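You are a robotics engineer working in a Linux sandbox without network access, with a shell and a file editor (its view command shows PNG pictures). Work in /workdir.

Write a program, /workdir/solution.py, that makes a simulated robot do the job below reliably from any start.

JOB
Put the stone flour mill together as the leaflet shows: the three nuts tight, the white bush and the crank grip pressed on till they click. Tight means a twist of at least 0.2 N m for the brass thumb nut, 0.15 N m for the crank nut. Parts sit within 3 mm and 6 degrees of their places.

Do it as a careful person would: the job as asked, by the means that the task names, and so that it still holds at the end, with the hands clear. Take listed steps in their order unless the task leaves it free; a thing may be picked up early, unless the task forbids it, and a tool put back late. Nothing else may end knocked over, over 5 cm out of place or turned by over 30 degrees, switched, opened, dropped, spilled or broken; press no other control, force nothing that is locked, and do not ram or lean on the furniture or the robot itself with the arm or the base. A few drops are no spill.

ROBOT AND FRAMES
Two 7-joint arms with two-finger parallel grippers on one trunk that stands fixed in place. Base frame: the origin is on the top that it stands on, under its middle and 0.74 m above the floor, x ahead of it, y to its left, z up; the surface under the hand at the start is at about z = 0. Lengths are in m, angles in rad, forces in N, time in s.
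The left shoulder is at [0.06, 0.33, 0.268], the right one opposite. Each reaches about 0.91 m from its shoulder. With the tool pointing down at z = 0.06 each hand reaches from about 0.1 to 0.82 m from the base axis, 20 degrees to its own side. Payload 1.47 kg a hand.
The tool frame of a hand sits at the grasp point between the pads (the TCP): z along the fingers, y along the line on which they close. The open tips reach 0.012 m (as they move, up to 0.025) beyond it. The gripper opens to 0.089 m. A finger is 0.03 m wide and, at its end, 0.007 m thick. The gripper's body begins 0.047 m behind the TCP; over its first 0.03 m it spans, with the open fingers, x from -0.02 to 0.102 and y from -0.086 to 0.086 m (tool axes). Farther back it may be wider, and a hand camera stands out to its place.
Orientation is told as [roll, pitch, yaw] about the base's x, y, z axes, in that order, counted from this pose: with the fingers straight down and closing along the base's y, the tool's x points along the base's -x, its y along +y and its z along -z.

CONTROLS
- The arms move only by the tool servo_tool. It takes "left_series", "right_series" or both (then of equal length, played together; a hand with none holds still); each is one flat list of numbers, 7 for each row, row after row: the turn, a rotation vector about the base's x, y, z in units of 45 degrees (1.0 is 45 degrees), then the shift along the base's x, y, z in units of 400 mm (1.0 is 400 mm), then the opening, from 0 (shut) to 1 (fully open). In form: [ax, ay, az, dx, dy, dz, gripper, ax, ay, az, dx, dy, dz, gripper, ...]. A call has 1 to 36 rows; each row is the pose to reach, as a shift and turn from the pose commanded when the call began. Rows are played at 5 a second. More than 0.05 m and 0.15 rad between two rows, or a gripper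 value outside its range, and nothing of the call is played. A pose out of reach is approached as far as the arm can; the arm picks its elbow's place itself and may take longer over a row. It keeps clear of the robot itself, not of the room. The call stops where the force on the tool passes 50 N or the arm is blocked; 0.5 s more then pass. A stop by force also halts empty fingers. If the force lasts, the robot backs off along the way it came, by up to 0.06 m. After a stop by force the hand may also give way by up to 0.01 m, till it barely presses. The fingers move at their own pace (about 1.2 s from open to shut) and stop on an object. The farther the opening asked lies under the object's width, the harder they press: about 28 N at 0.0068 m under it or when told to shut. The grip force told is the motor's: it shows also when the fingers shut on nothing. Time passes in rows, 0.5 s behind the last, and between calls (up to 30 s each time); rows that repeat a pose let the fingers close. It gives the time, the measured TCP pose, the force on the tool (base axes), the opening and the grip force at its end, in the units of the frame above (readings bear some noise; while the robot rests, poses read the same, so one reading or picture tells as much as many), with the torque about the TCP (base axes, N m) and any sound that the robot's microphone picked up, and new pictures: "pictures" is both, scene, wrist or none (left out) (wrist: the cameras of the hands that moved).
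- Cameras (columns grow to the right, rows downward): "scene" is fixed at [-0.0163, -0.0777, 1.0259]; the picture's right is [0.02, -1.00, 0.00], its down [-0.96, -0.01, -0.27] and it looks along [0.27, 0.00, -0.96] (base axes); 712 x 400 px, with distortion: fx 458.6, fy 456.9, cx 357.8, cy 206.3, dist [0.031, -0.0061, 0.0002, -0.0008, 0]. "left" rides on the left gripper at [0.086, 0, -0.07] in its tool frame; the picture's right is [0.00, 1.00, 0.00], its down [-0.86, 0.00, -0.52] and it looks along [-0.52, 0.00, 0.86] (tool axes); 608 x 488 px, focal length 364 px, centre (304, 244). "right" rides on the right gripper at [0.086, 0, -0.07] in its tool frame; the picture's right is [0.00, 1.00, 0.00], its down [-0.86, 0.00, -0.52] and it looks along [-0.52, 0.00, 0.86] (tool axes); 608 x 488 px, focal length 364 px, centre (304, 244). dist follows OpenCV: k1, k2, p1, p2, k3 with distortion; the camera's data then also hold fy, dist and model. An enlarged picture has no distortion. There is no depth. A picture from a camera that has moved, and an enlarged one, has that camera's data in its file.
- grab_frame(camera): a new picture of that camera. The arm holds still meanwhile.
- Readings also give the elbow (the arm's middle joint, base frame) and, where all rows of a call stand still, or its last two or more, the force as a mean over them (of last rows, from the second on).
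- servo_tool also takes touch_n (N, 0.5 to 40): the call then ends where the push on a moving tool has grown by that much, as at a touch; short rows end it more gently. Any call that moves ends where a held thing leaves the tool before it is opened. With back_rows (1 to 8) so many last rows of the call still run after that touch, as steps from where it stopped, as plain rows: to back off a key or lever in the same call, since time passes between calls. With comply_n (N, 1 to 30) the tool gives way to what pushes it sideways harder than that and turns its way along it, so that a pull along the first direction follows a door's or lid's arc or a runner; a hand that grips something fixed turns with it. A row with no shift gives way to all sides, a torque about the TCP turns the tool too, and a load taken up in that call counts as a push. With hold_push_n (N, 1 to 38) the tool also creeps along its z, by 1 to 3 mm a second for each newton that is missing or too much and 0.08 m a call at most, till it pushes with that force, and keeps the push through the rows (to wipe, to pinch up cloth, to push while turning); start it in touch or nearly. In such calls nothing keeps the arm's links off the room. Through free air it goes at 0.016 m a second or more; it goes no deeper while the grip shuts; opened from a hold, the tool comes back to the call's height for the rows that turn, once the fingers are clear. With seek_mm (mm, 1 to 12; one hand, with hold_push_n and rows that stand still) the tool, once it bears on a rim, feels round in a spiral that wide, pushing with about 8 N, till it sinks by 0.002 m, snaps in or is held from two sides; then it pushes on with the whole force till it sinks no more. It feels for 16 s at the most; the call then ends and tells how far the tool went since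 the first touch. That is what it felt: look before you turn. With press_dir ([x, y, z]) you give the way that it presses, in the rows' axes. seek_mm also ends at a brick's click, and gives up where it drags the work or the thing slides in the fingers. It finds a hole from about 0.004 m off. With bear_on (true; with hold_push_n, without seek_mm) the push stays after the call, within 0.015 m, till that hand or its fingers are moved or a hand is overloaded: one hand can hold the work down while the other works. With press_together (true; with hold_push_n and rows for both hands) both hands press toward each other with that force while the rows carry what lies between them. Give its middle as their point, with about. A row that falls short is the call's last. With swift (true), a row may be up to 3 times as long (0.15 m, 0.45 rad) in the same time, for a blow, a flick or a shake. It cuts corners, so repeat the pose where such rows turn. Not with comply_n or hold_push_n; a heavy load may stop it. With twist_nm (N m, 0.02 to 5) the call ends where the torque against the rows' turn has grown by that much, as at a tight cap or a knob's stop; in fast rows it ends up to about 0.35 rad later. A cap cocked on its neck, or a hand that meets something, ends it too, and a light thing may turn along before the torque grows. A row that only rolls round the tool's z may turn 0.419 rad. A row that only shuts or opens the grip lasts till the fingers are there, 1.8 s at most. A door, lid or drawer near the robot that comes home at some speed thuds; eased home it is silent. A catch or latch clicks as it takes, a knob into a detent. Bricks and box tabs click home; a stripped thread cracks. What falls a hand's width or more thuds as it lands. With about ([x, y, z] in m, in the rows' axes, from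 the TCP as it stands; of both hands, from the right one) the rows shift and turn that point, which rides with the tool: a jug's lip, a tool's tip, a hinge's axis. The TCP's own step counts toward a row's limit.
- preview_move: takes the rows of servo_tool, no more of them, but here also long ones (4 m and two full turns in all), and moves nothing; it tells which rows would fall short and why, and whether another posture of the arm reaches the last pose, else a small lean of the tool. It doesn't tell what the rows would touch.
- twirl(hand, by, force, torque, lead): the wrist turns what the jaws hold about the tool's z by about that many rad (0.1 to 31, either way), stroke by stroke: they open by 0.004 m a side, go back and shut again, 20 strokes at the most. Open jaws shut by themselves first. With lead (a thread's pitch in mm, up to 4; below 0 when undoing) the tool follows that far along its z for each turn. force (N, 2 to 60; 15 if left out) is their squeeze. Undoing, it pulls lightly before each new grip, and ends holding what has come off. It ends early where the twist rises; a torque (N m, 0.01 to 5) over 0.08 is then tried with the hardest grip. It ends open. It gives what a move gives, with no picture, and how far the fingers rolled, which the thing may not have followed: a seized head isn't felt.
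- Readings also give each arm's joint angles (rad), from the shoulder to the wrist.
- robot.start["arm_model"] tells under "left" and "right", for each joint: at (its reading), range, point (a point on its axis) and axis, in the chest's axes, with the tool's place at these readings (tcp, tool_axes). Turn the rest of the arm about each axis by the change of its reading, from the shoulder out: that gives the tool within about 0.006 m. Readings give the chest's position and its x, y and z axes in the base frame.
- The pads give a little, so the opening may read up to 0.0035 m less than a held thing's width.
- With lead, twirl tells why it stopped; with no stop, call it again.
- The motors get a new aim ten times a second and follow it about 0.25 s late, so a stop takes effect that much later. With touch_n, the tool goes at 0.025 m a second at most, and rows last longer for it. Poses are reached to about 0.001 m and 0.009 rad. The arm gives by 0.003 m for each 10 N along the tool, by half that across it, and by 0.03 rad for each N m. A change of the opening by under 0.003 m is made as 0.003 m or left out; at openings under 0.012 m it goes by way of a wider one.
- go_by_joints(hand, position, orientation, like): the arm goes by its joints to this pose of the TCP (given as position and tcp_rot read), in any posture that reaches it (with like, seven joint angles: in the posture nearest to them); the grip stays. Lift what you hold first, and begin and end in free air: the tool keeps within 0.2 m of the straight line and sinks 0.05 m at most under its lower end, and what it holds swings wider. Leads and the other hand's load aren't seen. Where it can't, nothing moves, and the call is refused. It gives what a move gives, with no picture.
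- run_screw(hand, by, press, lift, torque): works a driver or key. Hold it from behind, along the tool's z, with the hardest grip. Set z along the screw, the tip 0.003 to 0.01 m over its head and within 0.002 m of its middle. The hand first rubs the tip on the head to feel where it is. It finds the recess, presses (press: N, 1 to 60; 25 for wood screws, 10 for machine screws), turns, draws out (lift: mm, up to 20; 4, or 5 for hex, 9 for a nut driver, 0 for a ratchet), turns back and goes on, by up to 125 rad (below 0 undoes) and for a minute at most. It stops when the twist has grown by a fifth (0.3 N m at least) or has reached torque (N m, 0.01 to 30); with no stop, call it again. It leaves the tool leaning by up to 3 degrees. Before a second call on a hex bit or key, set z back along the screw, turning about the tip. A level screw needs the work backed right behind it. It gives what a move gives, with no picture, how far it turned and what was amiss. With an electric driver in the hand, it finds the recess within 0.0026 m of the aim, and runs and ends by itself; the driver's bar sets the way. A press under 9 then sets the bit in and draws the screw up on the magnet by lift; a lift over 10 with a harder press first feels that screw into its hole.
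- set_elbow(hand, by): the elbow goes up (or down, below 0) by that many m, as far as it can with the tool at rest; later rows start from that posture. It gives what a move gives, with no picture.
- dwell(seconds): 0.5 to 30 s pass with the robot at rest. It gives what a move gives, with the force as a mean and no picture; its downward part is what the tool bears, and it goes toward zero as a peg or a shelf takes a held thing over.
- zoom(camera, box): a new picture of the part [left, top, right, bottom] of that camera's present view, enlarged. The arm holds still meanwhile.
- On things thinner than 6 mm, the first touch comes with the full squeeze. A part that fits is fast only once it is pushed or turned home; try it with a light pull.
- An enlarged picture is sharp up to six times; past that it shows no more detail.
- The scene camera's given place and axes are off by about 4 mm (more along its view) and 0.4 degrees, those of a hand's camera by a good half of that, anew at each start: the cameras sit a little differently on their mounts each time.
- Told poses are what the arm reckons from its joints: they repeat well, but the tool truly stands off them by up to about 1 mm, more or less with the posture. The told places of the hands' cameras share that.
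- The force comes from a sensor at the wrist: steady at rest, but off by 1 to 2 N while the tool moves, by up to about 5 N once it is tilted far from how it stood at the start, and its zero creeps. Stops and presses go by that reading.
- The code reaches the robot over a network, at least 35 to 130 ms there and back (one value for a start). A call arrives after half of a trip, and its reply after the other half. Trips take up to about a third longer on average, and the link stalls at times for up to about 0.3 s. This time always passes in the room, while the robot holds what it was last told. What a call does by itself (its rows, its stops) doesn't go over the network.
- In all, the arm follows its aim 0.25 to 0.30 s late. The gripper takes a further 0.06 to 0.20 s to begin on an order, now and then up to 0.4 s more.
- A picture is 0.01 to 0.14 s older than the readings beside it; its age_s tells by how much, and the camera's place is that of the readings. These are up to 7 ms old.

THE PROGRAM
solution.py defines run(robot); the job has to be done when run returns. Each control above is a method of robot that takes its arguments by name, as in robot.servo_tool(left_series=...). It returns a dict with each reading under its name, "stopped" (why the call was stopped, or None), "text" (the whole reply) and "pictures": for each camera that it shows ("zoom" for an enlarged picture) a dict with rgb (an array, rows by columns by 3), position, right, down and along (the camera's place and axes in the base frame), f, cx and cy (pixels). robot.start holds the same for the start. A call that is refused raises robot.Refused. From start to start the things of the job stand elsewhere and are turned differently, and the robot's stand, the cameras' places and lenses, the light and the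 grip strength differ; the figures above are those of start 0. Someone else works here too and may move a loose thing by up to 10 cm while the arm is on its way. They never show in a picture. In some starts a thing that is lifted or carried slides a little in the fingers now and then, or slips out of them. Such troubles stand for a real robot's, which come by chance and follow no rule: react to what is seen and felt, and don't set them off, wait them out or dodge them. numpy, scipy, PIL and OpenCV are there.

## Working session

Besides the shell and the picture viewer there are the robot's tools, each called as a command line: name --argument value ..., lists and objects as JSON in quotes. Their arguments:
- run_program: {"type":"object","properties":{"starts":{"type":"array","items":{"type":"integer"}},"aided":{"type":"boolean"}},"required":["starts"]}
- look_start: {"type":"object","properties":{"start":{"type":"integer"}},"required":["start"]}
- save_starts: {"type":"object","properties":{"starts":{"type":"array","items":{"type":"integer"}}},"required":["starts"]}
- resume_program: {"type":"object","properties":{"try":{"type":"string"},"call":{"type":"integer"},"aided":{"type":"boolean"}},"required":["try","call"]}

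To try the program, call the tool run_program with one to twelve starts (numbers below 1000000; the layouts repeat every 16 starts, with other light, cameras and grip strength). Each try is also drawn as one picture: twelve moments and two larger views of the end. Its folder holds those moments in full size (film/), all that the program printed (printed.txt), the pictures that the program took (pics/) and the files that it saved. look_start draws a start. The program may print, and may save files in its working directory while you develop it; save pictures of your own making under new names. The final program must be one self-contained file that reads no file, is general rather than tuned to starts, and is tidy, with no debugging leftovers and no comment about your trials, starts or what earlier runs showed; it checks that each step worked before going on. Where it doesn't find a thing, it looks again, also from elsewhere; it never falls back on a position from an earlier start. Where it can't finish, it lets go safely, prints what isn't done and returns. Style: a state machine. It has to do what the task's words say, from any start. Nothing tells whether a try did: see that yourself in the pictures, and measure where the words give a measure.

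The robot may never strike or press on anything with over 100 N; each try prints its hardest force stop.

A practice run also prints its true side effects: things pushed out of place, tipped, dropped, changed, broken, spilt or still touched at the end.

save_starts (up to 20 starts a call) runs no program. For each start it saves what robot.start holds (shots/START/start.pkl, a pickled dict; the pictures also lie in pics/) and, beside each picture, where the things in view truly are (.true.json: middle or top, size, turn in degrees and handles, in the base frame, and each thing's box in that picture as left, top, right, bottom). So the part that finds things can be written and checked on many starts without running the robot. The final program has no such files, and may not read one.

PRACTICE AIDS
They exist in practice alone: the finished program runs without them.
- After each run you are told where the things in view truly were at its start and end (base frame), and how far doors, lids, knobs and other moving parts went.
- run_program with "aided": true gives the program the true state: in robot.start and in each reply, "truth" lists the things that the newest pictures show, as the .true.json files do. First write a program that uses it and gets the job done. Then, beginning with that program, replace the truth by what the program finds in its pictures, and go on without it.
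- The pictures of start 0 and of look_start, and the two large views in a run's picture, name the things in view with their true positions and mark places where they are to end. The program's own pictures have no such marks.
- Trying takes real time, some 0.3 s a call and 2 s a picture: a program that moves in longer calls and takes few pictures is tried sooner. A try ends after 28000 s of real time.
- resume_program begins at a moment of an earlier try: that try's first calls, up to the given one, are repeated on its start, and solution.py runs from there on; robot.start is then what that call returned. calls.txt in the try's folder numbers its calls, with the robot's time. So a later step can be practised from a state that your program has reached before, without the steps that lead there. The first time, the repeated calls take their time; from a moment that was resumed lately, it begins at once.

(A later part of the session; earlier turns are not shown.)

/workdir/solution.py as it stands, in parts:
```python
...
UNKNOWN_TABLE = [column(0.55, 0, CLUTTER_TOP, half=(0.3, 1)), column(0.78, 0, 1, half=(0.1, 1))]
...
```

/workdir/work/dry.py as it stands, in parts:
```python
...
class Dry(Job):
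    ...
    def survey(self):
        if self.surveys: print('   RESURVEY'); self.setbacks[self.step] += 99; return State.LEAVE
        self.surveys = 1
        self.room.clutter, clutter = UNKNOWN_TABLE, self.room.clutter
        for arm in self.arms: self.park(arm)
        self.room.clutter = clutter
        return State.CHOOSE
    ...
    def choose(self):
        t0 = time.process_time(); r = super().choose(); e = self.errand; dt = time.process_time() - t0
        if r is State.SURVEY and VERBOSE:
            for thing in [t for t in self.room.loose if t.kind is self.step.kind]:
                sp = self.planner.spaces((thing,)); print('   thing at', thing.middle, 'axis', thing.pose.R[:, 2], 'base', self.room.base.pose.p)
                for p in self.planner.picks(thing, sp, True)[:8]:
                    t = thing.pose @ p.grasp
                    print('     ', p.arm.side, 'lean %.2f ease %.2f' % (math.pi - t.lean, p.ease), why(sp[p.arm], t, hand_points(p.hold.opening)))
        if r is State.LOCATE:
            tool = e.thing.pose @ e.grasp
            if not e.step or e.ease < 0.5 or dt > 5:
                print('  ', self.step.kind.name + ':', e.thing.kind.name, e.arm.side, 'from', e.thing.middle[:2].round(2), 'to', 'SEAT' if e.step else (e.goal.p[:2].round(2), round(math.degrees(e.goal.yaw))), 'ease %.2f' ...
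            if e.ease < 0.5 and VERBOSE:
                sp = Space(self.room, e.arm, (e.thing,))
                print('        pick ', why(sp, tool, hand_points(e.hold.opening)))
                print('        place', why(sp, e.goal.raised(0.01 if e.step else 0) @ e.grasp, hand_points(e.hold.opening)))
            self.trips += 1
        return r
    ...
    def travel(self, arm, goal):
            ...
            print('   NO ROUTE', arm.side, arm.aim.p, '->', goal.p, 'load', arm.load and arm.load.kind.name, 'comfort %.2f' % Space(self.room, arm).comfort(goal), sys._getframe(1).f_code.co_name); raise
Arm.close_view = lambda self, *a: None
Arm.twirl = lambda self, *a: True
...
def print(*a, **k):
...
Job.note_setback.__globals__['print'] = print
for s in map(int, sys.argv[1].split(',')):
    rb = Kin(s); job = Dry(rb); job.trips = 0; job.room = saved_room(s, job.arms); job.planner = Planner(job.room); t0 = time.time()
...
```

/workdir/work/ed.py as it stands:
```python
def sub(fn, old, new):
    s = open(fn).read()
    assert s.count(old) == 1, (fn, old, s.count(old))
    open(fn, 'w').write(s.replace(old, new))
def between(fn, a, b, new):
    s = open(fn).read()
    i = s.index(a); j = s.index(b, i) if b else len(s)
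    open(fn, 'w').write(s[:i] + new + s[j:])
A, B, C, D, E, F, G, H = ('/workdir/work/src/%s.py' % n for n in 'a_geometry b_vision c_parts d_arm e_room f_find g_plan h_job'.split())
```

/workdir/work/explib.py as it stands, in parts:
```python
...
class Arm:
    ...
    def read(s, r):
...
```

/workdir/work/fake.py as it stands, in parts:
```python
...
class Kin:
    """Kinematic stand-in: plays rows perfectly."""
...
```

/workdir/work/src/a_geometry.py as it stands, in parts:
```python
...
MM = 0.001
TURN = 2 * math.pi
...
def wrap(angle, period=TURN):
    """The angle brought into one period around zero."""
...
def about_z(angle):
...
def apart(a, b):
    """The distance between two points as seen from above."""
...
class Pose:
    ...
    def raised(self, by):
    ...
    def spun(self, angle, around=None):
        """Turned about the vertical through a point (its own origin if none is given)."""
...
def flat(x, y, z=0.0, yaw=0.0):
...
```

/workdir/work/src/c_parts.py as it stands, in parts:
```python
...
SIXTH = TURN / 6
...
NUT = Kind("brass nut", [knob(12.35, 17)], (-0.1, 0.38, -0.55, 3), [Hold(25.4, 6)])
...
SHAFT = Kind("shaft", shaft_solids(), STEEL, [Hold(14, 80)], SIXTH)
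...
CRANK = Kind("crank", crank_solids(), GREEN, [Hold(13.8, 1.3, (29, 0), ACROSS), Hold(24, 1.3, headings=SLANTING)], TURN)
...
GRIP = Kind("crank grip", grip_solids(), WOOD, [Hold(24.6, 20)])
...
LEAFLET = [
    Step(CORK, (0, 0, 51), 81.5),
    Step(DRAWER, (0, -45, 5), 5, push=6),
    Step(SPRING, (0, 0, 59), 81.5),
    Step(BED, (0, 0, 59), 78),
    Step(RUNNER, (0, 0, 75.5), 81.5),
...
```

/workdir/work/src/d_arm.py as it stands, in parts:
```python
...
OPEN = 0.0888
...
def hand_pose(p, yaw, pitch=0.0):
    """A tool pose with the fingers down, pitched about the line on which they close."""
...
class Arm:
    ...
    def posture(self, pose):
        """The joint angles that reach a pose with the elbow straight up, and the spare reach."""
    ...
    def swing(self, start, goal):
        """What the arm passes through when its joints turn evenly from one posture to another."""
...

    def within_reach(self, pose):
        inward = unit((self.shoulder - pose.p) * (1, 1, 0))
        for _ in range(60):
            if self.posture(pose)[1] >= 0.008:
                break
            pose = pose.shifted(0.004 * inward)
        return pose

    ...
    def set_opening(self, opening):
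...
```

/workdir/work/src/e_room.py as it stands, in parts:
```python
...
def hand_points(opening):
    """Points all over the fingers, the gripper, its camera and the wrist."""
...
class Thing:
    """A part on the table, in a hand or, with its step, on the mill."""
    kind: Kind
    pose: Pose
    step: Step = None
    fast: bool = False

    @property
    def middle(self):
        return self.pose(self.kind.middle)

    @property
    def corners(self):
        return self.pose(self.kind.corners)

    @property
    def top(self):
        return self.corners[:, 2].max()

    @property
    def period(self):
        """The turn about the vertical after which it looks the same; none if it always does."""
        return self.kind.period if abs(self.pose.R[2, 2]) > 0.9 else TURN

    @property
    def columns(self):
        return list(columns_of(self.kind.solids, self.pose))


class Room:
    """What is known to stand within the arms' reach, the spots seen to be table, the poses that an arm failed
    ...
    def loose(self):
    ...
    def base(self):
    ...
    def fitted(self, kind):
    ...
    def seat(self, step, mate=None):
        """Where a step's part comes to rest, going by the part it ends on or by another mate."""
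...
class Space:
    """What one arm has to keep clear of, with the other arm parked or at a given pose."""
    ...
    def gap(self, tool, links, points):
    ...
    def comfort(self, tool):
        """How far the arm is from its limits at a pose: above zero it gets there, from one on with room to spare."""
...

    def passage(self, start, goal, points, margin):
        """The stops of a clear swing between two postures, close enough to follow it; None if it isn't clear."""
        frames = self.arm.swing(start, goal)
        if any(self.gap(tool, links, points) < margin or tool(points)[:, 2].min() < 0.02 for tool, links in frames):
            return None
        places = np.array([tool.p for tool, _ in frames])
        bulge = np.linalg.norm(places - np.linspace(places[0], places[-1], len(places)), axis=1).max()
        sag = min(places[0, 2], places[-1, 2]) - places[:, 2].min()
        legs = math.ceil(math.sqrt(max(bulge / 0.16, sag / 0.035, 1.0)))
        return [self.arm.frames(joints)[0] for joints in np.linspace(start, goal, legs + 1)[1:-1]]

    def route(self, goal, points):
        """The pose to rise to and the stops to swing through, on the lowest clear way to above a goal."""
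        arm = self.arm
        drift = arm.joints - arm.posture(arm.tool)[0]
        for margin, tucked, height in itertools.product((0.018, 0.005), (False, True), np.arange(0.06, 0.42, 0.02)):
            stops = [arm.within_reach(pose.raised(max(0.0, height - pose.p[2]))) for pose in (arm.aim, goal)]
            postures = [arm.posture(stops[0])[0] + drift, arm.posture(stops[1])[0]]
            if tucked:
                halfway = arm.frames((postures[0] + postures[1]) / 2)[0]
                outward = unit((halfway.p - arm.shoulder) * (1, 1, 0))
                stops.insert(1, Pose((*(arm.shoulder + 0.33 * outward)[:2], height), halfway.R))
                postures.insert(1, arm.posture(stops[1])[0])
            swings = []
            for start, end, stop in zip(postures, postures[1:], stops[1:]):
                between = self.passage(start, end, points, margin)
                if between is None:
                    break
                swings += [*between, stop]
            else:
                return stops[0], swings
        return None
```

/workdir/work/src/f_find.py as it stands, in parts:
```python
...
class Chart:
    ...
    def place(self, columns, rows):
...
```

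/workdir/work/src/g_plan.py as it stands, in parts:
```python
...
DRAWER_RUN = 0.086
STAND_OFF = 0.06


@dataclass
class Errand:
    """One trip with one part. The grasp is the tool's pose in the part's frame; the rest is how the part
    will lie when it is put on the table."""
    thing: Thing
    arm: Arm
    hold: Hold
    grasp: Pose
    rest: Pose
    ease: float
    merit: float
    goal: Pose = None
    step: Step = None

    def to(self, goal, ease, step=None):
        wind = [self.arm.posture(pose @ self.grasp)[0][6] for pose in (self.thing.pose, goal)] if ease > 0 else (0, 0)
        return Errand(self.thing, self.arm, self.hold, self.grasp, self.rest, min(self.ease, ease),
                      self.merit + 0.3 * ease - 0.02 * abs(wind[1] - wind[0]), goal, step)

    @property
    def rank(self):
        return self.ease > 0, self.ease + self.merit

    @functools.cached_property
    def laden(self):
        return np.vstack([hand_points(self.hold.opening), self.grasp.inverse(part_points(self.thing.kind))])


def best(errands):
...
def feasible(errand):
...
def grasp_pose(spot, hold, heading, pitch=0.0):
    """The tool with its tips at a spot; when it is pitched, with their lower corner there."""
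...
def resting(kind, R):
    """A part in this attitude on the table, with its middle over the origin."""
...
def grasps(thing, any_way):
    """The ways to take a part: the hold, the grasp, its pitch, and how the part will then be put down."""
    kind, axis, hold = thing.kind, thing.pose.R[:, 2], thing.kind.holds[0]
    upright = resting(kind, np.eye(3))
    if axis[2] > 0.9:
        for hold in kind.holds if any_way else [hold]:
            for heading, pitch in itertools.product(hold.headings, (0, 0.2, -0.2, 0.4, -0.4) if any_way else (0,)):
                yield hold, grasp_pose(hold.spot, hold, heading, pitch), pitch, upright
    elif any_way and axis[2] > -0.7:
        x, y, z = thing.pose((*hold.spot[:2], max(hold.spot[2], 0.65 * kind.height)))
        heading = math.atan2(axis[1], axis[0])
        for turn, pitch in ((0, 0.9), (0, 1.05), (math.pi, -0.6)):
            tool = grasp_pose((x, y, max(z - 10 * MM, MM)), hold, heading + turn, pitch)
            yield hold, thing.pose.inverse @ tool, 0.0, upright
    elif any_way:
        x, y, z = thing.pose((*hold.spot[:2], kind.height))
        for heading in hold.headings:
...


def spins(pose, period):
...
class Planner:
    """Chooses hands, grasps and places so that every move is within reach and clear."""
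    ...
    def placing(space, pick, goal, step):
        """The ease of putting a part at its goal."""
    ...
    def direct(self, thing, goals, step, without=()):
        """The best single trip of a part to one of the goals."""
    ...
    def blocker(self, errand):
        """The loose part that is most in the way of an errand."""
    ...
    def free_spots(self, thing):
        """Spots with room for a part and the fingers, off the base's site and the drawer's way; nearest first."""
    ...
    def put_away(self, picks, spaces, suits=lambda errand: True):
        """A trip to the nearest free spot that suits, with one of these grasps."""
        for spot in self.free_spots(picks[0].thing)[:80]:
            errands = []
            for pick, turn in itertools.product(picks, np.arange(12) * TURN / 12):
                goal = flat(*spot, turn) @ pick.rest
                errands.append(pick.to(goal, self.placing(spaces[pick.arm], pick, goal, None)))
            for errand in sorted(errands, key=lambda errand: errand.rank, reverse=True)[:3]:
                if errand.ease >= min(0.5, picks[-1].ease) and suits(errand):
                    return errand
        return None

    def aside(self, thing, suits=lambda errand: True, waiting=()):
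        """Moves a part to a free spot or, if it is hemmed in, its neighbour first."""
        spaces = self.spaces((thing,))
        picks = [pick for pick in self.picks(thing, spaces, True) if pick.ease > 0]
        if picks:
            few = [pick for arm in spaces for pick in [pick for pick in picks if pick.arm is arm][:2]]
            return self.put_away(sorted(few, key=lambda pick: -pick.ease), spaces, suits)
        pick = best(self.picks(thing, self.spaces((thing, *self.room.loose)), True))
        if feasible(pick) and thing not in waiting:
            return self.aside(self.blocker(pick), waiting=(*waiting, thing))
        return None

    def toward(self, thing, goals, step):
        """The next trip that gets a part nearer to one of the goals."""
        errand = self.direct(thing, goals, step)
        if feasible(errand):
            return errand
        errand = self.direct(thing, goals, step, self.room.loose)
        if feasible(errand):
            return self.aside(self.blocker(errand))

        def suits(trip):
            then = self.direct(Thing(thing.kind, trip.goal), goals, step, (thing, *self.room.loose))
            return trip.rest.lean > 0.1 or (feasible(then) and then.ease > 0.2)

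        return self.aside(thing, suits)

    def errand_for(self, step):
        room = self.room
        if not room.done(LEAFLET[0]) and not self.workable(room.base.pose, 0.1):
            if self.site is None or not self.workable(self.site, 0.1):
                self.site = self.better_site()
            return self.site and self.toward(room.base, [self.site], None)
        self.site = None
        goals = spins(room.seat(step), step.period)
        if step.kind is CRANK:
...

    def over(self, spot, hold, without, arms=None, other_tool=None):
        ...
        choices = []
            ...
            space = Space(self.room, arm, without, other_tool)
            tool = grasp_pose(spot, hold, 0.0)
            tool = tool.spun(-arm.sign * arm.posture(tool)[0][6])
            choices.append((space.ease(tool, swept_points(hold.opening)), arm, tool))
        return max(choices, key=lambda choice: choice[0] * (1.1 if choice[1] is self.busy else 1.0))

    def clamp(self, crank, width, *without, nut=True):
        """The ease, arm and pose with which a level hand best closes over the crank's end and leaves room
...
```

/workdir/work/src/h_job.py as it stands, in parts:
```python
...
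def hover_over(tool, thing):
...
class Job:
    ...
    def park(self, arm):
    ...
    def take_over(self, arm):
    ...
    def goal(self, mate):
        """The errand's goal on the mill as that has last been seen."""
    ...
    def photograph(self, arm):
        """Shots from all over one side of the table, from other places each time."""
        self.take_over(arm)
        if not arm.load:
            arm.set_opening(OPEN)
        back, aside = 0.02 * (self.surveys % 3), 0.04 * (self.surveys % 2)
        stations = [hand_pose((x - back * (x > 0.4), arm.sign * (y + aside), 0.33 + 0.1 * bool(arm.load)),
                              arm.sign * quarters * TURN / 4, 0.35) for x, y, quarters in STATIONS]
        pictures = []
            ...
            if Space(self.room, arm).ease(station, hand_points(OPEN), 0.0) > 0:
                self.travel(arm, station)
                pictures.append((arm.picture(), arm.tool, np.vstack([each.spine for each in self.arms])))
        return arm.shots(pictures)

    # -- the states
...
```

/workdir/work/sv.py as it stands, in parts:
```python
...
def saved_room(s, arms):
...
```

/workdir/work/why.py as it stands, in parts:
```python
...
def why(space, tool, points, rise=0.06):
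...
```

```bash
cd /workdir/work; python3 - <<'EOF'
from ed import *
between(E, "    def passage(self", None, '''    def passage(self, start, goal, points, margin):
        """The stops of a clear swing between two postures, close enough to follow it; None if it isn't clear.
        The margin is a function of the tool's place."""
        frames = self.arm.swing(start, goal)
        if any(self.gap(tool, links, points) < margin(tool.p) or tool(points)[:, 2].min() < 0.02 for tool, links in frames):
            return None
        places = np.array([tool.p for tool, _ in frames])
        bulge = np.linalg.norm(places - np.linspace(places[0], places[-1], len(places)), axis=1).max()
        sag = min(places[0, 2], places[-1, 2]) - places[:, 2].min()
        legs = math.ceil(math.sqrt(max(bulge / 0.16, sag / 0.035, 1.0)))
        return [self.arm.frames(joints)[0] for joints in np.linspace(start, goal, legs + 1)[1:-1]]

    def ways(self, goal):
        """The stops of ways to above a goal: straight across and ever higher, and then with a detour."""
        arm = self.arm

        def ends(height):
            return [arm.within_reach(pose.raised(max(0.0, height - pose.p[2]))) for pose in (arm.aim, goal)]

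        yield from map(ends, np.arange(0.06, 0.42, 0.02))
        for height in (0.3, 0.38, 0.2):
            (first, last), detours = ends(height), []
            for out, bearing, end in itertools.product((0.33, 0.45), np.arange(-1.6, 1.7, 0.4), (first, last)):
                stop = hand_pose(arm.shoulder * (1, 1, 0) + about_z(bearing) @ (out, 0, height), 0.0)
                detours.append(arm.wound(stop, arm.posture(end)[0][6]))
            detours.sort(key=lambda stop: apart(stop.p, first.p) + apart(stop.p, last.p))
            yield from ([first, stop, last] for stop in detours if self.comfort(stop) > 0)

    def route(self, goal, points):
        """The pose to rise to and the stops to swing through, on a way with room to spare or else a narrow one."""
        arm = self.arm
        here, plain = min(self.gap(*arm.frames(arm.joints), points), 0.005), arm.posture(arm.tool)[0]
        for margin in (lambda place: 0.018, lambda place: min(0.005, here - 2 * MM + 0.1 * apart(place, arm.tool.p))):
            for stops in self.ways(goal):
                postures, swings = [arm.posture(stop)[0] for stop in stops], []
                postures[0] = arm.joints + wrap(postures[0] - plain)
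                for start, end, stop in zip(postures, postures[1:], stops[1:]):
                    between = self.passage(start, end, points, margin)
                    if between is None:
                        break
                    swings += [*between, stop]
                else:
                    return stops[0], swings
        return None
''')
sub(D, '''    def within_reach(self, pose):''', '''    def wound(self, pose, angle):
        """A pose with the fingers down, turned till the last joint stands at this angle."""
        return pose.spun(self.sign * (angle - self.posture(pose)[0][6]))

    def within_reach(self, pose):''')
sub(G, '''            tool = grasp_pose(spot, hold, 0.0)
            tool = tool.spun(-arm.sign * arm.posture(tool)[0][6])
''', '''            tool = arm.wound(grasp_pose(spot, hold, 0.0), 0.0)
''')
sub(G, '''        for turn, pitch in ((0, 0.9), (0, 1.05), (math.pi, -0.6)):
            tool = grasp_pose((x, y, max(z - 10 * MM, MM)), hold, heading + turn, pitch)
            yield hold, thing.pose.inverse @ tool, 0.0, upright
''', '''        spot, lying = (x, y, max(z - 10 * MM, MM)), resting(kind, thing.pose.R)
        for turn, pitch in ((0, 0.9), (0, 1.05), (math.pi, -0.6)):
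            yield hold, thing.pose.inverse @ grasp_pose(spot, hold, heading + turn, pitch), 0.0, upright
        for turn, pitch in itertools.product((0, math.pi), PITCHES):
            yield hold, thing.pose.inverse @ grasp_pose(spot, hold, heading + turn, pitch), pitch, lying
''')
sub(G, "(0, 0.2, -0.2, 0.4, -0.4) if any_way else (0,)", "PITCHES if any_way else (0,)")
sub(G, "STAND_OFF = 0.06\n", "STAND_OFF = 0.06\nPITCHES = (0, 0.2, -0.2, 0.4, -0.4)\n")
sub(G, '''            for errand in sorted(errands, key=lambda errand: errand.rank, reverse=True)[:3]:
                if errand.ease >= min(0.5, picks[-1].ease) and suits(errand):
                    return errand
''', '''            errands.sort(key=lambda errand: errand.rank, reverse=True)
            for errand in errands[:12 if Thing(picks[0].thing.kind, picks[0].rest).period else 1]:
                if errand.ease >= min(0.5, picks[-1].ease) and suits(errand):
                    return errand
''')
between(G, "    def aside(self", "    def errand_for(", '''    def aside(self, thing, suits=lambda errand: True, waiting=()):
        """Moves a part to a free spot, upright if that can be done; if it is hemmed in, its neighbour goes first."""
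        spaces = self.spaces((thing,))
        picks = [pick for pick in self.picks(thing, spaces, True) if pick.ease > 0]
        for upright in (True, False):
            few = [pick for arm in spaces
                   for pick in [pick for pick in picks if pick.arm is arm and pick.upright == upright][:2]]
            errand = few and self.put_away(sorted(few, key=lambda pick: -pick.ease), spaces, suits)
            if errand:
                return errand
        pick = best(self.picks(thing, self.spaces((thing, *self.room.loose)), True))
        if not picks and feasible(pick) and thing not in waiting:
            return self.aside(self.blocker(pick), waiting=(*waiting, thing))
        return None

    def toward(self, thing, goals, step):
        """The next trip that gets a part nearer to one of the goals."""
        errand = self.direct(thing, goals, step)
        if feasible(errand):
            return errand
        errand = self.direct(thing, goals, step, self.room.loose)
        if feasible(errand):
            return self.aside(self.blocker(errand))

        def suits(trip):
            moved = Thing(thing.kind, trip.goal)
            if trip.upright:
                then = self.direct(moved, goals, step, (thing, *self.room.loose))
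            else:
                then = best(pick for pick in self.picks(moved, self.spaces((thing,)), True) if pick.upright)
            return feasible(then) and then.ease > 0.2

        return self.aside(thing, suits)

''')
sub(G, '''    @functools.cached_property
    def laden''', '''    @property
    def upright(self):
        return self.rest.lean < 0.1

    @functools.cached_property
    def laden''')
s = open('dry.py').read()
s = s.replace("        for arm in self.arms: self.park(arm)\n", "        for arm in self.arms: self.photograph(arm)\n")
s = s.replace("Arm.close_view =", "Arm.shots = lambda self, p: print('   shots', len(p)) if len(p) < 8 else None\nArm.close_view =")
open('dry.py', 'w').write(s)
EOF
python3 dry.py 0,1,2,3,4,5,6,7 v > a.txt & python3 dry.py 8,9,10,11,12,13,14,15 v > b.txt; wait; cat a.txt b.txt | grep -v "ease [01].[5-9]\|ease 1\|^        p"
```

```text
layout 0
   cork pad: cork pad right from [0.13 0.04] to SEAT ease 0.37 w 47 lean 0.00 cpu 0
   brass nut: brass nut right from [ 0.08 -0.09] to SEAT ease 0.25 w 25 lean 0.00 cpu 0
   NO ROUTE right [ 0.28 -0.73  0.34] -> [ 0.076 -0.087  0.072] load None comfort -1.00 locate
brass nut: could not look at a part from close by: the right hand did not get there
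   brass nut: brass nut right from [ 0.08 -0.09] to SEAT ease 0.10 w 25 lean 0.00 cpu 0
   NO ROUTE right [ 0.28 -0.73  0.34] -> [ 0.076 -0.087  0.072] load None comfort -1.00 locate
brass nut: could not look at a part from close by: the right hand did not get there
   brass nut: brass nut left from [ 0.08 -0.09] to SEAT ease 0.08 w 25 lean 0.00 cpu 0
   NO ROUTE left [0.28 0.73 0.34] -> [ 0.076 -0.087  0.072] load None comfort -1.00 locate
brass nut: could not look at a part from close by: the left hand did not get there
   brass nut: brass nut left from [ 0.08 -0.09] to SEAT ease 0.03 w 25 lean 0.00 cpu 0
   NO ROUTE left [0.28 0.73 0.34] -> [ 0.076 -0.087  0.072] load None comfort -1.00 locate
brass nut: could not look at a part from close by: the left hand did not get there
   => finished True trips 30 sim 571 calls 363 cpu 28
layout 1
   bed stone: bed stone right from [0.1  0.14] to SEAT ease 0.43 w 48 lean 0.00 cpu 0
   pillar: pillar left from [ 0.49 -0.04] to SEAT ease 0.27 w 18 lean 0.00 cpu 0
   => finished True trips 26 sim 593 calls 370 cpu 12
layout 2
   brass nut: brass nut left from [ 0.51 -0.3 ] to (array([ 0.41, -0.1 ]), 60) ease 0.35 w 25 lean 0.40 cpu 1
   washer: washer right from [0.25 0.3 ] to SEAT ease 0.28 w 21 lean 0.00 cpu 0
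   crank grip: crank grip left from [0.54 0.17] to (array([0.54, 0.17]), -120) ease 0.29 w 25 lean 0.60 cpu 0
   => finished True trips 26 sim 592 calls 365 cpu 13
layout 3
      ?? limit right [ 0.44  -0.302  0.32 ] [ 0.072 -0.333  0.     2.115 -0.     1.362 -3.07 ] 0.21644107807081092
   bush: bush right from [ 0.27 -0.4 ] to SEAT ease 0.42 w 27 lean 0.00 cpu 0
   => finished True trips 25 sim 527 calls 334 cpu 12
layout 4
   washer: washer right from [0.31 0.17] to SEAT ease 0.21 w 21 lean 0.00 cpu 0
   crank grip: crank grip left from [0.6  0.09] to (array([0.6 , 0.09]), -90) ease 0.12 w 25 lean 0.60 cpu 0
   => finished True trips 27 sim 608 calls 380 cpu 13
layout 5
   spring: spring right from [0.07 0.22] to (array([0.1 , 0.14]), 60) ease 0.30 w 14 lean 0.40 cpu 0
   spring: spring right from [0.1  0.14] to SEAT ease 0.42 w 14 lean 0.00 cpu 0
   pillar: pillar right from [0.11 0.01] to (array([ 0.14, -0.02]), 0) ease 0.21 w 18 lean 0.20 cpu 1
   crank grip: crank grip left from [0.33 0.23] to (array([0.44, 0.09]), -120) ease 0.27 w 25 lean 0.60 cpu 0
   => finished True trips 27 sim 580 calls 355 cpu 13
layout 6
   crank: crank right from [ 0.48 -0.43] to (array([ 0.41, -0.33]), -30) ease 0.23 w 24 lean 0.40 cpu 1
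   washer: washer right from [0.51 0.13] to SEAT ease 0.28 w 21 lean 0.00 cpu 0
   => finished True trips 26 sim 561 calls 355 cpu 14
layout 7
      ?? limit right [ 0.409 -0.344  0.34 ] [-0.04  -0.437  0.     2.144 -0.001  1.44   3.102] 0.22348079038258056
   drawer: drawer left from [ 0.08 -0.14] to SEAT ease 0.24 w 12 lean 0.00 cpu 0
   pillar: pillar right from [ 0.48 -0.14] to SEAT ease 0.36 w 18 lean 0.00 cpu 0
   => finished True trips 25 sim 558 calls 349 cpu 13
layout 8
      ?? limit left [0.446 0.294 0.259] [ 0.093 -0.296  0.     2.258 -0.002  1.183 -3.048] 0.2520095339694555
      ?? limit left [0.446 0.294 0.32 ] [ 0.093 -0.313  0.     2.097 -0.002  1.36  -3.048] 0.21212234339462166
   drawer: drawer left from [ 0.14 -0.16] to SEAT ease 0.05 w 12 lean 0.00 cpu 0
   spring: spring right from [0.22 0.22] to SEAT ease 0.33 w 14 lean 0.00 cpu 0
   hopper: hopper left from [ 0.12 -0.  ] to SEAT ease 0.21 w 60 lean 0.00 cpu 0
   => finished False trips 70 sim 1044 calls 630 cpu 45
layout 9
      ?? limit left [0.485 0.347 0.261] [-0.039 -0.167  0.     2.128 -0.     1.185  3.105] 0.2194492419759746
      ?? limit left [0.485 0.347 0.32 ] [-0.039 -0.183  0.     1.975 -0.     1.353  3.105] 0.1835519053347729
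   casing: casing right from [0.25 0.34] to SEAT ease 0.21 w 60 lean 0.00 cpu 0
   crank grip: crank grip left from [0.4  0.42] to (array([0.54, 0.22]), -90) ease 0.40 w 25 lean 0.60 cpu 1
   => finished True trips 24 sim 575 calls 348 cpu 13
layout 10
   bridge: bridge left from [0.66 0.27] to (array([0.58, 0.22]), 90) ease 0.46 w 59 lean 0.40 cpu 0
   crank grip: crank grip left from [ 0.46 -0.03] to (array([ 0.46, -0.04]), 90) ease 0.27 w 25 lean 1.05 cpu 0
   => finished True trips 24 sim 517 calls 332 cpu 10
layout 11
   runner stone: runner stone left from [0.17 0.26] to (array([0.17, 0.15]), -60) ease 0.47 w 48 lean 0.40 cpu 0
   pillar: pillar left from [ 0.23 -0.25] to SEAT ease 0.25 w 18 lean 0.00 cpu 0
   crank grip: crank grip right from [0.2  0.07] to (array([0.2 , 0.07]), 150) ease 0.28 w 25 lean 0.60 cpu 0
   => finished True trips 26 sim 569 calls 346 cpu 12
layout 12
   runner stone: runner stone left from [0.67 0.09] to SEAT ease 0.41 w 48 lean 0.00 cpu 0
   => finished True trips 23 sim 496 calls 316 cpu 10
layout 13
   cork pad: cork pad left from [0.14 0.25] to (array([0.25, 0.25]), -60) ease 0.24 w 47 lean 0.40 cpu 1
   drawer: drawer left from [ 0.17 -0.1 ] to SEAT ease 0.39 w 12 lean 0.00 cpu 0
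   crank nut: crank nut left from [0.04 0.1 ] to SEAT ease 0.46 w 27 lean 0.00 cpu 0
   => finished False trips 71 sim 1059 calls 645 cpu 52
layout 14
   drawer: drawer right from [ 0.42 -0.31] to SEAT ease 0.25 w 12 lean 0.00 cpu 0
   bed stone: bed stone right from [0.07 0.09] to (array([0.17, 0.02]), 0) ease 0.37 w 48 lean 0.20 cpu 0
   bridge: bridge left from [0.57 0.06] to SEAT ease 0.24 w 59 lean 0.00 cpu 0
   brass nut: brass nut left from [ 0.17 -0.17] to SEAT ease 0.38 w 25 lean 0.00 cpu 0
   crank grip: crank grip left from [0.43 0.19] to (array([0.41, 0.12]), -120) ease 0.22 w 25 lean 0.60 cpu 0
   => finished True trips 26 sim 571 calls 357 cpu 12
layout 15
   drawer: drawer left from [ 0.4  -0.28] to SEAT ease 0.33 w 12 lean 0.00 cpu 0
   brass nut: brass nut right from [ 0.32 -0.  ] to SEAT ease 0.14 w 25 lean 0.00 cpu 0
   => finished True trips 23 sim 529 calls 334 cpu 11
```

```bash
cd /workdir/work; awk '/layout 8/,/=>/' b.txt | grep grip | head -5; awk '/layout 13/,/=>/' b.txt | grep grip | head -5; awk '/layout 0/,/=>/' a.txt | grep -A2 "brass nut" | head -24; grep -A2 "crank grip" a.txt b.txt | grep -v "^--" | awk 'length<260' | head -70 | cut -c1-230 | grep -v "b.txt"
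```

```text
   crank grip: crank grip right from [0.27 0.31] to (array([0.26, 0.29]), 91) ease 0.78 w 25 lean 0.20 cpu 0
   crank grip: crank grip right from [0.26 0.31] to (array([0.26, 0.29]), 91) ease 0.78 w 25 lean 0.20 cpu 1
   crank grip: crank grip right from [0.26 0.31] to (array([0.26, 0.29]), 91) ease 0.78 w 25 lean 0.20 cpu 1
   crank grip: crank grip right from [0.26 0.31] to (array([0.26, 0.29]), 91) ease 0.78 w 25 lean 0.20 cpu 1
   crank grip: crank grip right from [0.26 0.31] to (array([0.26, 0.29]), 91) ease 0.78 w 25 lean 0.20 cpu 1
   crank grip: crank grip left from [0.4  0.46] to (array([0.35, 0.25]), 121) ease 1.19 w 25 lean 0.00 cpu 1
   crank grip: crank grip left from [0.34 0.26] to (array([0.35, 0.25]), 121) ease 1.19 w 25 lean 0.00 cpu 1
   crank grip: crank grip left from [0.34 0.26] to (array([0.35, 0.25]), 121) ease 1.19 w 25 lean 0.00 cpu 1
   crank grip: crank grip left from [0.34 0.26] to (array([0.35, 0.25]), 121) ease 1.19 w 25 lean 0.00 cpu 1
   crank grip: crank grip left from [0.34 0.26] to (array([0.35, 0.25]), 121) ease 1.19 w 25 lean 0.00 cpu 1
   brass nut: brass nut right from [ 0.08 -0.09] to SEAT ease 0.25 w 25 lean 0.00 cpu 0
        pick  hand(pt [ 19. -70. -79.] col [-0.02  0.  ] top 0.12)=0.20 q4=1.01
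        place hand(pt [  0. -20.  24.] col [0.26 0.02] top 0.12)=1.51 q7=3.89
--
brass nut: could not look at a part from close by: the right hand did not get there
   brass nut: brass nut right from [ 0.08 -0.09] to SEAT ease 0.10 w 25 lean 0.00 cpu 0
        pick  hand(pt [-56.  25. -78.] col [-0.02  0.  ] top 0.12)=0.09 q7=0.11
        place hand(pt [  0. -21.  24.] col [0.26 0.02] top 0.12)=1.51 q7^=1.78
--
brass nut: could not look at a part from close by: the right hand did not get there
   brass nut: brass nut left from [ 0.08 -0.09] to SEAT ease 0.08 w 25 lean 0.00 cpu 0
        pick  links(pt [ 0.07 -0.01  0.28] col [-0.03  0.  ] top 1.00)=0.02 hand(pt [-56.  25. -78.] col [-0.02  0.  ] top 0.12)=0.09
        place hand(pt [ 0. 21. 24.] col [0.26 0.02] top 0.12)=1.51 q7=3.82
--
brass nut: could not look at a part from close by: the left hand did not get there
   brass nut: brass nut left from [ 0.08 -0.09] to SEAT ease 0.03 w 25 lean 0.00 cpu 0
        pick  links(pt [ 0.07 -0.01  0.28] col [-0.03  0.  ] top 1.00)=0.02 hand(pt [ 19. -70. -79.] col [-0.02  0.  ] top 0.12)=0.20
        place hand(pt [  0. -20.  24.] col [0.26 0.02] top 0.12)=1.51 q7=2.72
--
brass nut: could not look at a part from close by: the left hand did not get there
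   brass nut: brass nut left from [ 0.08 -0.09] to (array([ 0.15, -0.06]), 0) ease 0.92 w 25 lean 0.40 cpu 1
   crank grip: crank grip left from [0.3  0.27] to (array([ 0.46, -0.01]), -120) ease 0.55 w 25 lean 0.60 cpu 1
   => finished True trips 30 sim 571 calls 363 cpu 28
a.txt:   crank grip: crank grip left from [0.3  0.27] to (array([ 0.46, -0.01]), -120) ease 0.55 w 25 lean 0.60 cpu 1
a.txt-   => finished True trips 30 sim 571 calls 363 cpu 28
a.txt-layout 1
a.txt:   crank grip: crank grip left from [0.54 0.3 ] to (array([0.51, 0.21]), 157) ease 1.24 w 25 lean 0.00 cpu 0
a.txt:   crank grip: crank grip right from [0.49 0.22] to (array([0.49, 0.22]), 0) ease 0.98 w 25 lean 0.60 cpu 0
a.txt-   => finished True trips 26 sim 593 calls 370 cpu 12
a.txt-layout 2
a.txt:   crank grip: crank grip left from [0.59 0.15] to (array([0.55, 0.18]), -157) ease 1.15 w 25 lean 0.20 cpu 1
a.txt:   crank grip: crank grip left from [0.54 0.17] to (array([0.54, 0.17]), -120) ease 0.29 w 25 lean 0.60 cpu 0
a.txt-        pick  hand(pt [ 81.  -6. -62.] col [0.47 0.11] top 0.03)=0.26 q6=0.47
a.txt-        place q7=0.35 q7^=0.47
a.txt:   crank grip: crank grip left from [0.36 0.26] to (array([0.33, 0.14]), 41) ease 1.21 w 25 lean 0.00 cpu 0
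a.txt:   crank grip: crank grip left from [0.34 0.15] to (array([0.5 , 0.06]), -120) ease 0.55 w 25 lean 0.60 cpu 1
a.txt-   => finished True trips 25 sim 527 calls 334 cpu 12
a.txt-layout 4
a.txt:   crank grip: crank grip left from [0.6  0.09] to (array([0.6 , 0.09]), -90) ease 0.12 w 25 lean 0.60 cpu 0
a.txt-        pick  hand(pt [ 81. -17. -62.] col [0.49 0.08] top 0.03)=0.09 q6=0.51
a.txt-        place q7=0.61 q7^=0.79
a.txt:   crank grip: crank grip left from [0.34 0.21] to (array([0.34, 0.22]), 121) ease 1.16 w 25 lean 0.00 cpu 0
a.txt:   crank grip: crank grip left from [0.33 0.23] to (array([0.44, 0.09]), -120) ease 0.27 w 25 lean 0.60 cpu 0
a.txt-        pick  wristl=0.20 wristl^=0.20
a.txt-        place q7=0.24 q7^=0.40
a.txt:   crank grip: crank grip left from [ 0.27 -0.02] to (array([ 0.39, -0.09]), 60) ease 0.52 w 25 lean 0.60 cpu 0
a.txt-   => finished True trips 26 sim 561 calls 355 cpu 14
a.txt-layout 7
a.txt:   crank grip: crank grip left from [0.23 0.13] to (array([0.27, 0.11]), -174) ease 1.18 w 25 lean 0.00 cpu 0
a.txt:   crank grip: crank grip right from [0.25 0.1 ] to (array([0.38, 0.07]), -30) ease 0.52 w 25 lean 0.60 cpu 0
a.txt-   => finished True trips 25 sim 558 calls 349 cpu 13
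```

```bash
cd /workdir/work; cat > t12.py <<'EOF'
from why import *
rb = Kin(0); arms = list(rb.arms.values()); room = saved_room(0, arms); pl = Planner(room)
nut = min((t for t in room.things if t.kind is NUT), key=lambda t: t.pose.p[0])
sp = pl.spaces((nut,)); p = pl.picks(nut, sp, False)[0]; arm = p.arm; tool = nut.pose @ p.grasp
print(arm.side, tool.p, arm.posture(tool)[0])
space = Space(room, arm)
for h in (0, 0.05, 0.1, 0.2, 0.3): print(h, why(space, tool.raised(h), hand_points(0.04), 0), why(space, tool.raised(h), hand_points(OPEN), 0))
EOF
python3 t12.py
cat > t13.py <<'EOF'
import sys; sys.argv = ['', '99']
src = open('dry.py').read().split("for s in map(int")[0]; exec(src)
for s in (8, 13):
    rb = Kin(s); job = Dry(rb); job.trips = 0; job.room = saved_room(s, job.arms); job.planner = pl = Planner(job.room); job.surveys = 1
    room = job.room
    for step in LEAFLET[:-1]:
        t = next(t for t in room.loose if t.kind is step.kind); t.pose = room.seat(step); t.step = step
        if step.kind is CRANK:
            goals = spins(t.pose, SIXTH); t.pose = max(goals, key=lambda g: pl.clamp(g, CRANK.height, room.fitted(SHAFT), t)[0])
    grip = room.loose[0]; e = pl.errand_for(LEAFLET[-1]); print(s, 'base', room.base.pose.p, 'crank yaw', room.fitted(CRANK).pose.yaw, e.goal.p, e.upright)
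    grip.pose = e.goal; sp = pl.spaces((grip,))
    for p in pl.picks(grip, sp, True):
        if p.upright and p.ease > 0:
            print('  ', p.arm.side, 'ease %.2f' % p.ease, 'lean %.2f' % (math.pi - (grip.pose @ p.grasp).lean))
            e = pl.put_away([p], sp); print('     put', e and (e.goal.p, e.ease))
            if e:
                d = pl.direct(Thing(GRIP, e.goal), spins(room.seat(LEAFLET[-1]), 0), LEAFLET[-1], (grip,)); print('     then', d.ease, d.arm.side, why(sp[d.arm], d.goal.raised(0.01) @ d.grasp, hand_points(0.04)))
EOF
python3 t13.py
```

```text
right [ 0.076 -0.087  0.031] [ 1.505 -0.304  0.     3.049  0.     0.399  0.458]
0 hand(pt [ 19. -70. -79.] col [-0.02  0.  ] top 0.12)=0.22 q4=1.01 hand(pt [ 15. -58. -15.] col [0. 0.] top 0.05)=-0.46 q4=1.01
0.05 hand(pt [ 19. -70. -47.] col [-0.02  0.  ] top 0.12)=0.70 q4=1.35 hand(pt [  19.  -86. -100.] col [-0.03  0.  ] top 1.00)=0.10 q4=1.35
0.1 hand(pt [  19.  -70. -100.] col [-0.03  0.  ] top 1.00)=1.43 wristr=1.46 hand(pt [  19.  -86. -100.] col [-0.03  0.  ] top 1.00)=0.10 wristr=1.46
0.2 hand(pt [  19.  -70. -100.] col [-0.03  0.  ] top 1.00)=1.43 wristr=1.46 hand(pt [  19.  -86. -100.] col [-0.03  0.  ] top 1.00)=0.10 wristr=1.46
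0.3 hand(pt [  19.  -70. -100.] col [-0.03  0.  ] top 1.00)=1.43 wristr=1.46 hand(pt [  19.  -86. -100.] col [-0.03  0.  ] top 1.00)=0.10 wristr=1.46
8 base [ 0.366  0.173 -0.   ] crank yaw 1.5904783737042478 [0.264 0.293 0.011] False
   left ease 1.12 lean 0.60
     put None
13 base [ 0.297  0.096 -0.   ] crank yaw 0.5718462913326956 [0.354 0.248 0.011] False
   left ease 0.88 lean 0.60
     put None
```

```bash
cd /workdir/work; python3 - <<'EOF'
from ed import *
sub(G, '''        for spot in self.free_spots(picks[0].thing)[:80]:
            errands = []
            for pick, turn in itertools.product(picks, np.arange(12) * TURN / 12):
                goal = flat(*spot, turn) @ pick.rest
                errands.append(pick.to(goal, self.placing(spaces[pick.arm], pick, goal, None)))
            errands.sort(key=lambda errand: errand.rank, reverse=True)
            for errand in errands[:12 if Thing(picks[0].thing.kind, picks[0].rest).period else 1]:
                if errand.ease >= min(0.5, picks[-1].ease) and suits(errand):
                    return errand
        return None
''', '''        thing, narrow = picks[0].thing, []
        for spot in self.free_spots(thing)[:80]:
            errands = []
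            for pick, turn in itertools.product(picks, np.arange(12) * TURN / 12):
                goal = flat(*spot, turn) @ pick.rest
                errands.append(pick.to(goal, self.placing(spaces[pick.arm], pick, goal, None)))
            errands.sort(key=lambda errand: errand.rank, reverse=True)
            for errand in filter(feasible, errands[:12 if Thing(thing.kind, picks[0].rest).period else 1]):
                if errand.ease < min(0.5, picks[-1].ease):
                    narrow.append(errand)
                elif suits(errand):
                    return errand
        return next(filter(suits, sorted(narrow, key=lambda errand: -errand.ease)[:20]), None)
''')
sub(G, "return feasible(then) and then.ease > 0.2", "return feasible(then) and then.ease > (0.2 if trip.upright else 0.5)")
sub(H, '''        self.take_over(arm)
        self.travel(arm, hover_over(thing.pose @ errand.grasp, thing))
''', '''        self.take_over(arm)
        if arm.opening > errand.hold.opening + 5 * MM:
            arm.set_opening(errand.hold.opening)
        self.travel(arm, hover_over(thing.pose @ errand.grasp, thing))
''')
sub(H, '''        if not arm.load:
            arm.set_opening(OPEN)
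''', '')
sub(H, '''                self.travel(arm, station)
''', '''                self.travel(arm, station)
                if not arm.load and arm.opening < OPEN:
                    arm.set_opening(OPEN)
''')
EOF
python3 dry.py 0,1,2,3,4,5,6,7 v > a.txt & python3 dry.py 8,9,10,11,12,13,14,15 v > b.txt; wait; cat a.txt b.txt | grep "layout\|=>\|NO R\|grip\|found no"
```

```text
layout 0
   crank grip: crank grip left from [0.3  0.27] to (array([ 0.46, -0.01]), -120) ease 0.55 w 25 lean 0.60 cpu 1
   => finished True trips 25 sim 556 calls 353 cpu 11
layout 1
   crank grip: crank grip left from [0.54 0.3 ] to (array([0.51, 0.21]), 157) ease 1.24 w 25 lean 0.00 cpu 0
   crank grip: crank grip right from [0.49 0.22] to (array([0.49, 0.22]), 0) ease 0.98 w 25 lean 0.60 cpu 0
   => finished True trips 26 sim 599 calls 377 cpu 12
layout 2
   crank grip: crank grip left from [0.59 0.15] to (array([0.55, 0.17]), 173) ease 1.15 w 25 lean 0.20 cpu 1
   crank grip: crank grip right from [0.54 0.17] to (array([0.54, 0.17]), -30) ease 0.77 w 25 lean 0.60 cpu 0
   => finished True trips 26 sim 609 calls 374 cpu 15
layout 3
   crank grip: crank grip left from [0.36 0.26] to (array([0.33, 0.14]), 41) ease 1.21 w 25 lean 0.00 cpu 0
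   crank grip: crank grip left from [0.34 0.15] to (array([0.5 , 0.06]), -120) ease 0.55 w 25 lean 0.60 cpu 1
   => finished True trips 25 sim 533 calls 340 cpu 12
layout 4
   crank grip: crank grip left from [0.6  0.09] to (array([0.6 , 0.09]), -90) ease 0.12 w 25 lean 0.60 cpu 0
   => finished True trips 27 sim 618 calls 390 cpu 13
layout 5
   crank grip: crank grip left from [0.34 0.21] to (array([0.33, 0.21]), 91) ease 1.14 w 25 lean 0.00 cpu 0
   crank grip: crank grip left from [0.33 0.23] to (array([0.54, 0.15]), 60) ease 0.50 w 25 lean 0.60 cpu 1
   => finished True trips 27 sim 593 calls 367 cpu 13
layout 6
   crank grip: crank grip left from [ 0.27 -0.02] to (array([ 0.39, -0.09]), 60) ease 0.52 w 25 lean 0.60 cpu 1
   => finished True trips 26 sim 567 calls 361 cpu 14
layout 7
   crank grip: crank grip left from [0.23 0.13] to (array([0.27, 0.11]), -174) ease 1.18 w 25 lean 0.00 cpu 0
   crank grip: crank grip right from [0.25 0.1 ] to (array([0.38, 0.07]), -30) ease 0.52 w 25 lean 0.60 cpu 0
   => finished True trips 25 sim 565 calls 356 cpu 14
layout 8
   crank grip: crank grip right from [0.27 0.31] to (array([0.26, 0.29]), 91) ease 0.78 w 25 lean 0.20 cpu 0
   crank grip: crank grip left from [0.26 0.31] to (array([0.47, 0.06]), 60) ease 0.45 w 25 lean 0.60 cpu 1
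   => finished True trips 25 sim 546 calls 348 cpu 11
layout 9
   NO ROUTE left [0.485 0.347 0.261] -> [0.2  0.1  0.33] load None comfort -1.00 photograph
cork pad: found no way to bring it
   NO ROUTE left [0.485 0.347 0.261] -> [0.28 0.73 0.34] load None comfort -1.00 park
   => finished False trips 0 sim 4 calls 3 cpu 3
layout 10
   crank grip: crank grip left from [ 0.46 -0.03] to (array([ 0.46, -0.04]), 90) ease 0.27 w 25 lean 1.05 cpu 0
   => finished True trips 24 sim 527 calls 342 cpu 11
layout 11
   crank grip: crank grip left from [0.25 0.32] to (array([ 0.31, -0.12]), -120) ease 0.45 w 25 lean 0.60 cpu 1
   => finished True trips 25 sim 560 calls 346 cpu 12
layout 12
   crank grip: crank grip right from [0.4  0.15] to (array([0.39, 0.12]), 150) ease 0.58 w 25 lean 0.60 cpu 0
   => finished True trips 23 sim 502 calls 323 cpu 10
layout 13
   crank grip: crank grip left from [0.4  0.46] to (array([0.54, 0.44]), 90) ease 0.45 w 25 lean 0.60 cpu 1
   => finished True trips 25 sim 568 calls 355 cpu 14
layout 14
   crank grip: crank grip left from [0.43 0.19] to (array([0.41, 0.12]), -120) ease 0.22 w 25 lean 0.60 cpu 0
   => finished True trips 26 sim 578 calls 364 cpu 12
layout 15
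   crank grip: crank grip right from [0.5 0.3] to (array([0.34, 0.14]), 150) ease 1.10 w 25 lean 0.90 cpu 0
   => finished True trips 23 sim 536 calls 341 cpu 11
```

```bash
cd /workdir/work; cat > t14.py <<'EOF'
from why import *
rb = Kin(9); arms = list(rb.arms.values()); room = Room(arms); room.clutter = UNKNOWN_TABLE; arm = arms[0]
print(arm.joints, arm.frames(arm.joints)[1][4], rb.start['left_elbow'])
sp = Space(room, arm); pts = hand_points(OPEN)
for goal in (hand_pose((0.2, 0.1, 0.40), TURN / 4, 0.35), arm.parking, hand_pose((0.4, 0.33, 0.40), 0.5), hand_pose((0.4, 0.33, 0.40), -0.5)):
    j1 = arm.posture(goal)[0]; print('goal', j1)
    first = arm.tool.raised(0.14); j0 = arm.joints + wrap(arm.posture(first)[0] - arm.posture(arm.tool)[0]); print('first', j0, arm.frames(j0)[0].p)
    for tool, links in arm.swing(j0, j1)[::12]: print('   ', tool.p, 'lean %.2f' % (math.pi - tool.lean), 'gap %.3f' % sp.gap(tool, links, pts))
EOF
python3 t14.py; grep -rn "set_elbow" /workdir/work/*.py | head -3; cat run12.py | head -60
```

```text
[-1.436  1.127  2.007  2.035 -0.976  1.719 -2.396] [0.141 0.577 0.414] [0.1411, 0.5759, 0.4139]
goal [ 0.813 -0.915  0.     2.349  0.24   1.455 -0.751]
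first [-1.436  1.144  2.007  1.616 -0.976  2.121 -2.396] [0.47  0.495 0.313]
    [0.47  0.495 0.313] lean 0.20 gap 0.027
    [0.478 0.394 0.283] lean 0.36 gap -0.014
    [0.46  0.317 0.255] lean 0.52 gap -0.051
    [0.431 0.264 0.237] lean 0.64 gap -0.075
    [0.401 0.229 0.229] lean 0.72 gap -0.084
    [0.373 0.204 0.234] lean 0.74 gap -0.081
    [0.347 0.182 0.249] lean 0.69 gap -0.064
    [0.321 0.161 0.271] lean 0.57 gap -0.034
    [0.293 0.14  0.3  ] lean 0.38 gap 0.005
    [0.261 0.12  0.333] lean 0.15 gap 0.040
    [0.225 0.105 0.371] lean 0.15 gap 0.040
goal [-1.068 -0.078  0.     1.809 -0.     1.413  0.002]
first [-1.436  1.144  2.007  1.616 -0.976  2.121 -2.396] [0.47  0.495 0.313]
    [0.47  0.495 0.313] lean 0.20 gap 0.027
    [0.466 0.48  0.248] lean 0.42 gap -0.053
    [0.444 0.502 0.202] lean 0.56 gap -0.106
    [0.415 0.55  0.188] lean 0.60 gap -0.122
    [0.38  0.612 0.21 ] lean 0.51 gap -0.091
    [0.336 0.677 0.265] lean 0.29 gap -0.021
goal [ 0.001 -0.434  0.     1.968 -0.     1.61  -2.641]
first [-1.436  1.144  2.007  1.616 -0.976  2.121 -2.396] [0.47  0.495 0.313]
    [0.47  0.495 0.313] lean 0.20 gap 0.027
    [0.476 0.421 0.268] lean 0.40 gap -0.028
    [0.464 0.378 0.236] lean 0.58 gap -0.067
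    [0.449 0.358 0.225] lean 0.69 gap -0.083
    [0.437 0.35  0.236] lean 0.71 gap -0.075
    [0.429 0.344 0.265] lean 0.63 gap -0.045
    [0.421 0.338 0.309] lean 0.46 gap 0.005
    [0.41  0.332 0.362] lean 0.21 gap 0.040
goal [ 0.001 -0.434  0.     1.968 -0.     1.61   2.642]
first [-1.436  1.144  2.007  1.616 -0.976  2.121 -2.396] [0.47  0.495 0.313]
    [0.47  0.495 0.313] lean 0.20 gap 0.027
    [0.477 0.429 0.274] lean 0.38 gap -0.027
    [0.468 0.387 0.243] lean 0.54 gap -0.065
    [0.455 0.364 0.227] lean 0.65 gap -0.079
    [0.443 0.353 0.227] lean 0.71 gap -0.063
    [0.434 0.348 0.244] lean 0.69 gap -0.065
    [0.428 0.343 0.273] lean 0.61 gap -0.036
    [0.42  0.338 0.313] lean 0.45 gap 0.010
    [0.411 0.332 0.359] lean 0.22 gap 0.040
def run(robot):
    robot = Counted(robot)
    job = Job(robot); job.room.clutter = UNKNOWN_TABLE
    out = {'start': {k: v for k, v in robot.start.items() if k != 'pictures'}, 'pictures': robot.start['pictures']}
    for arm in job.arms:
        st = [hand_pose((x, arm.sign * y, 0.33), arm.sign * q * TURN / 4, 0.35) for x, y, q in STATIONS]
        out[arm.side] = [(p, (t.p, t.R), l) for p, t, l in job.photograph(arm, st)]
    pickle.dump(out, open('survey.pkl', 'wb'))
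    print(_dev['calls'], _dev['t'])
```

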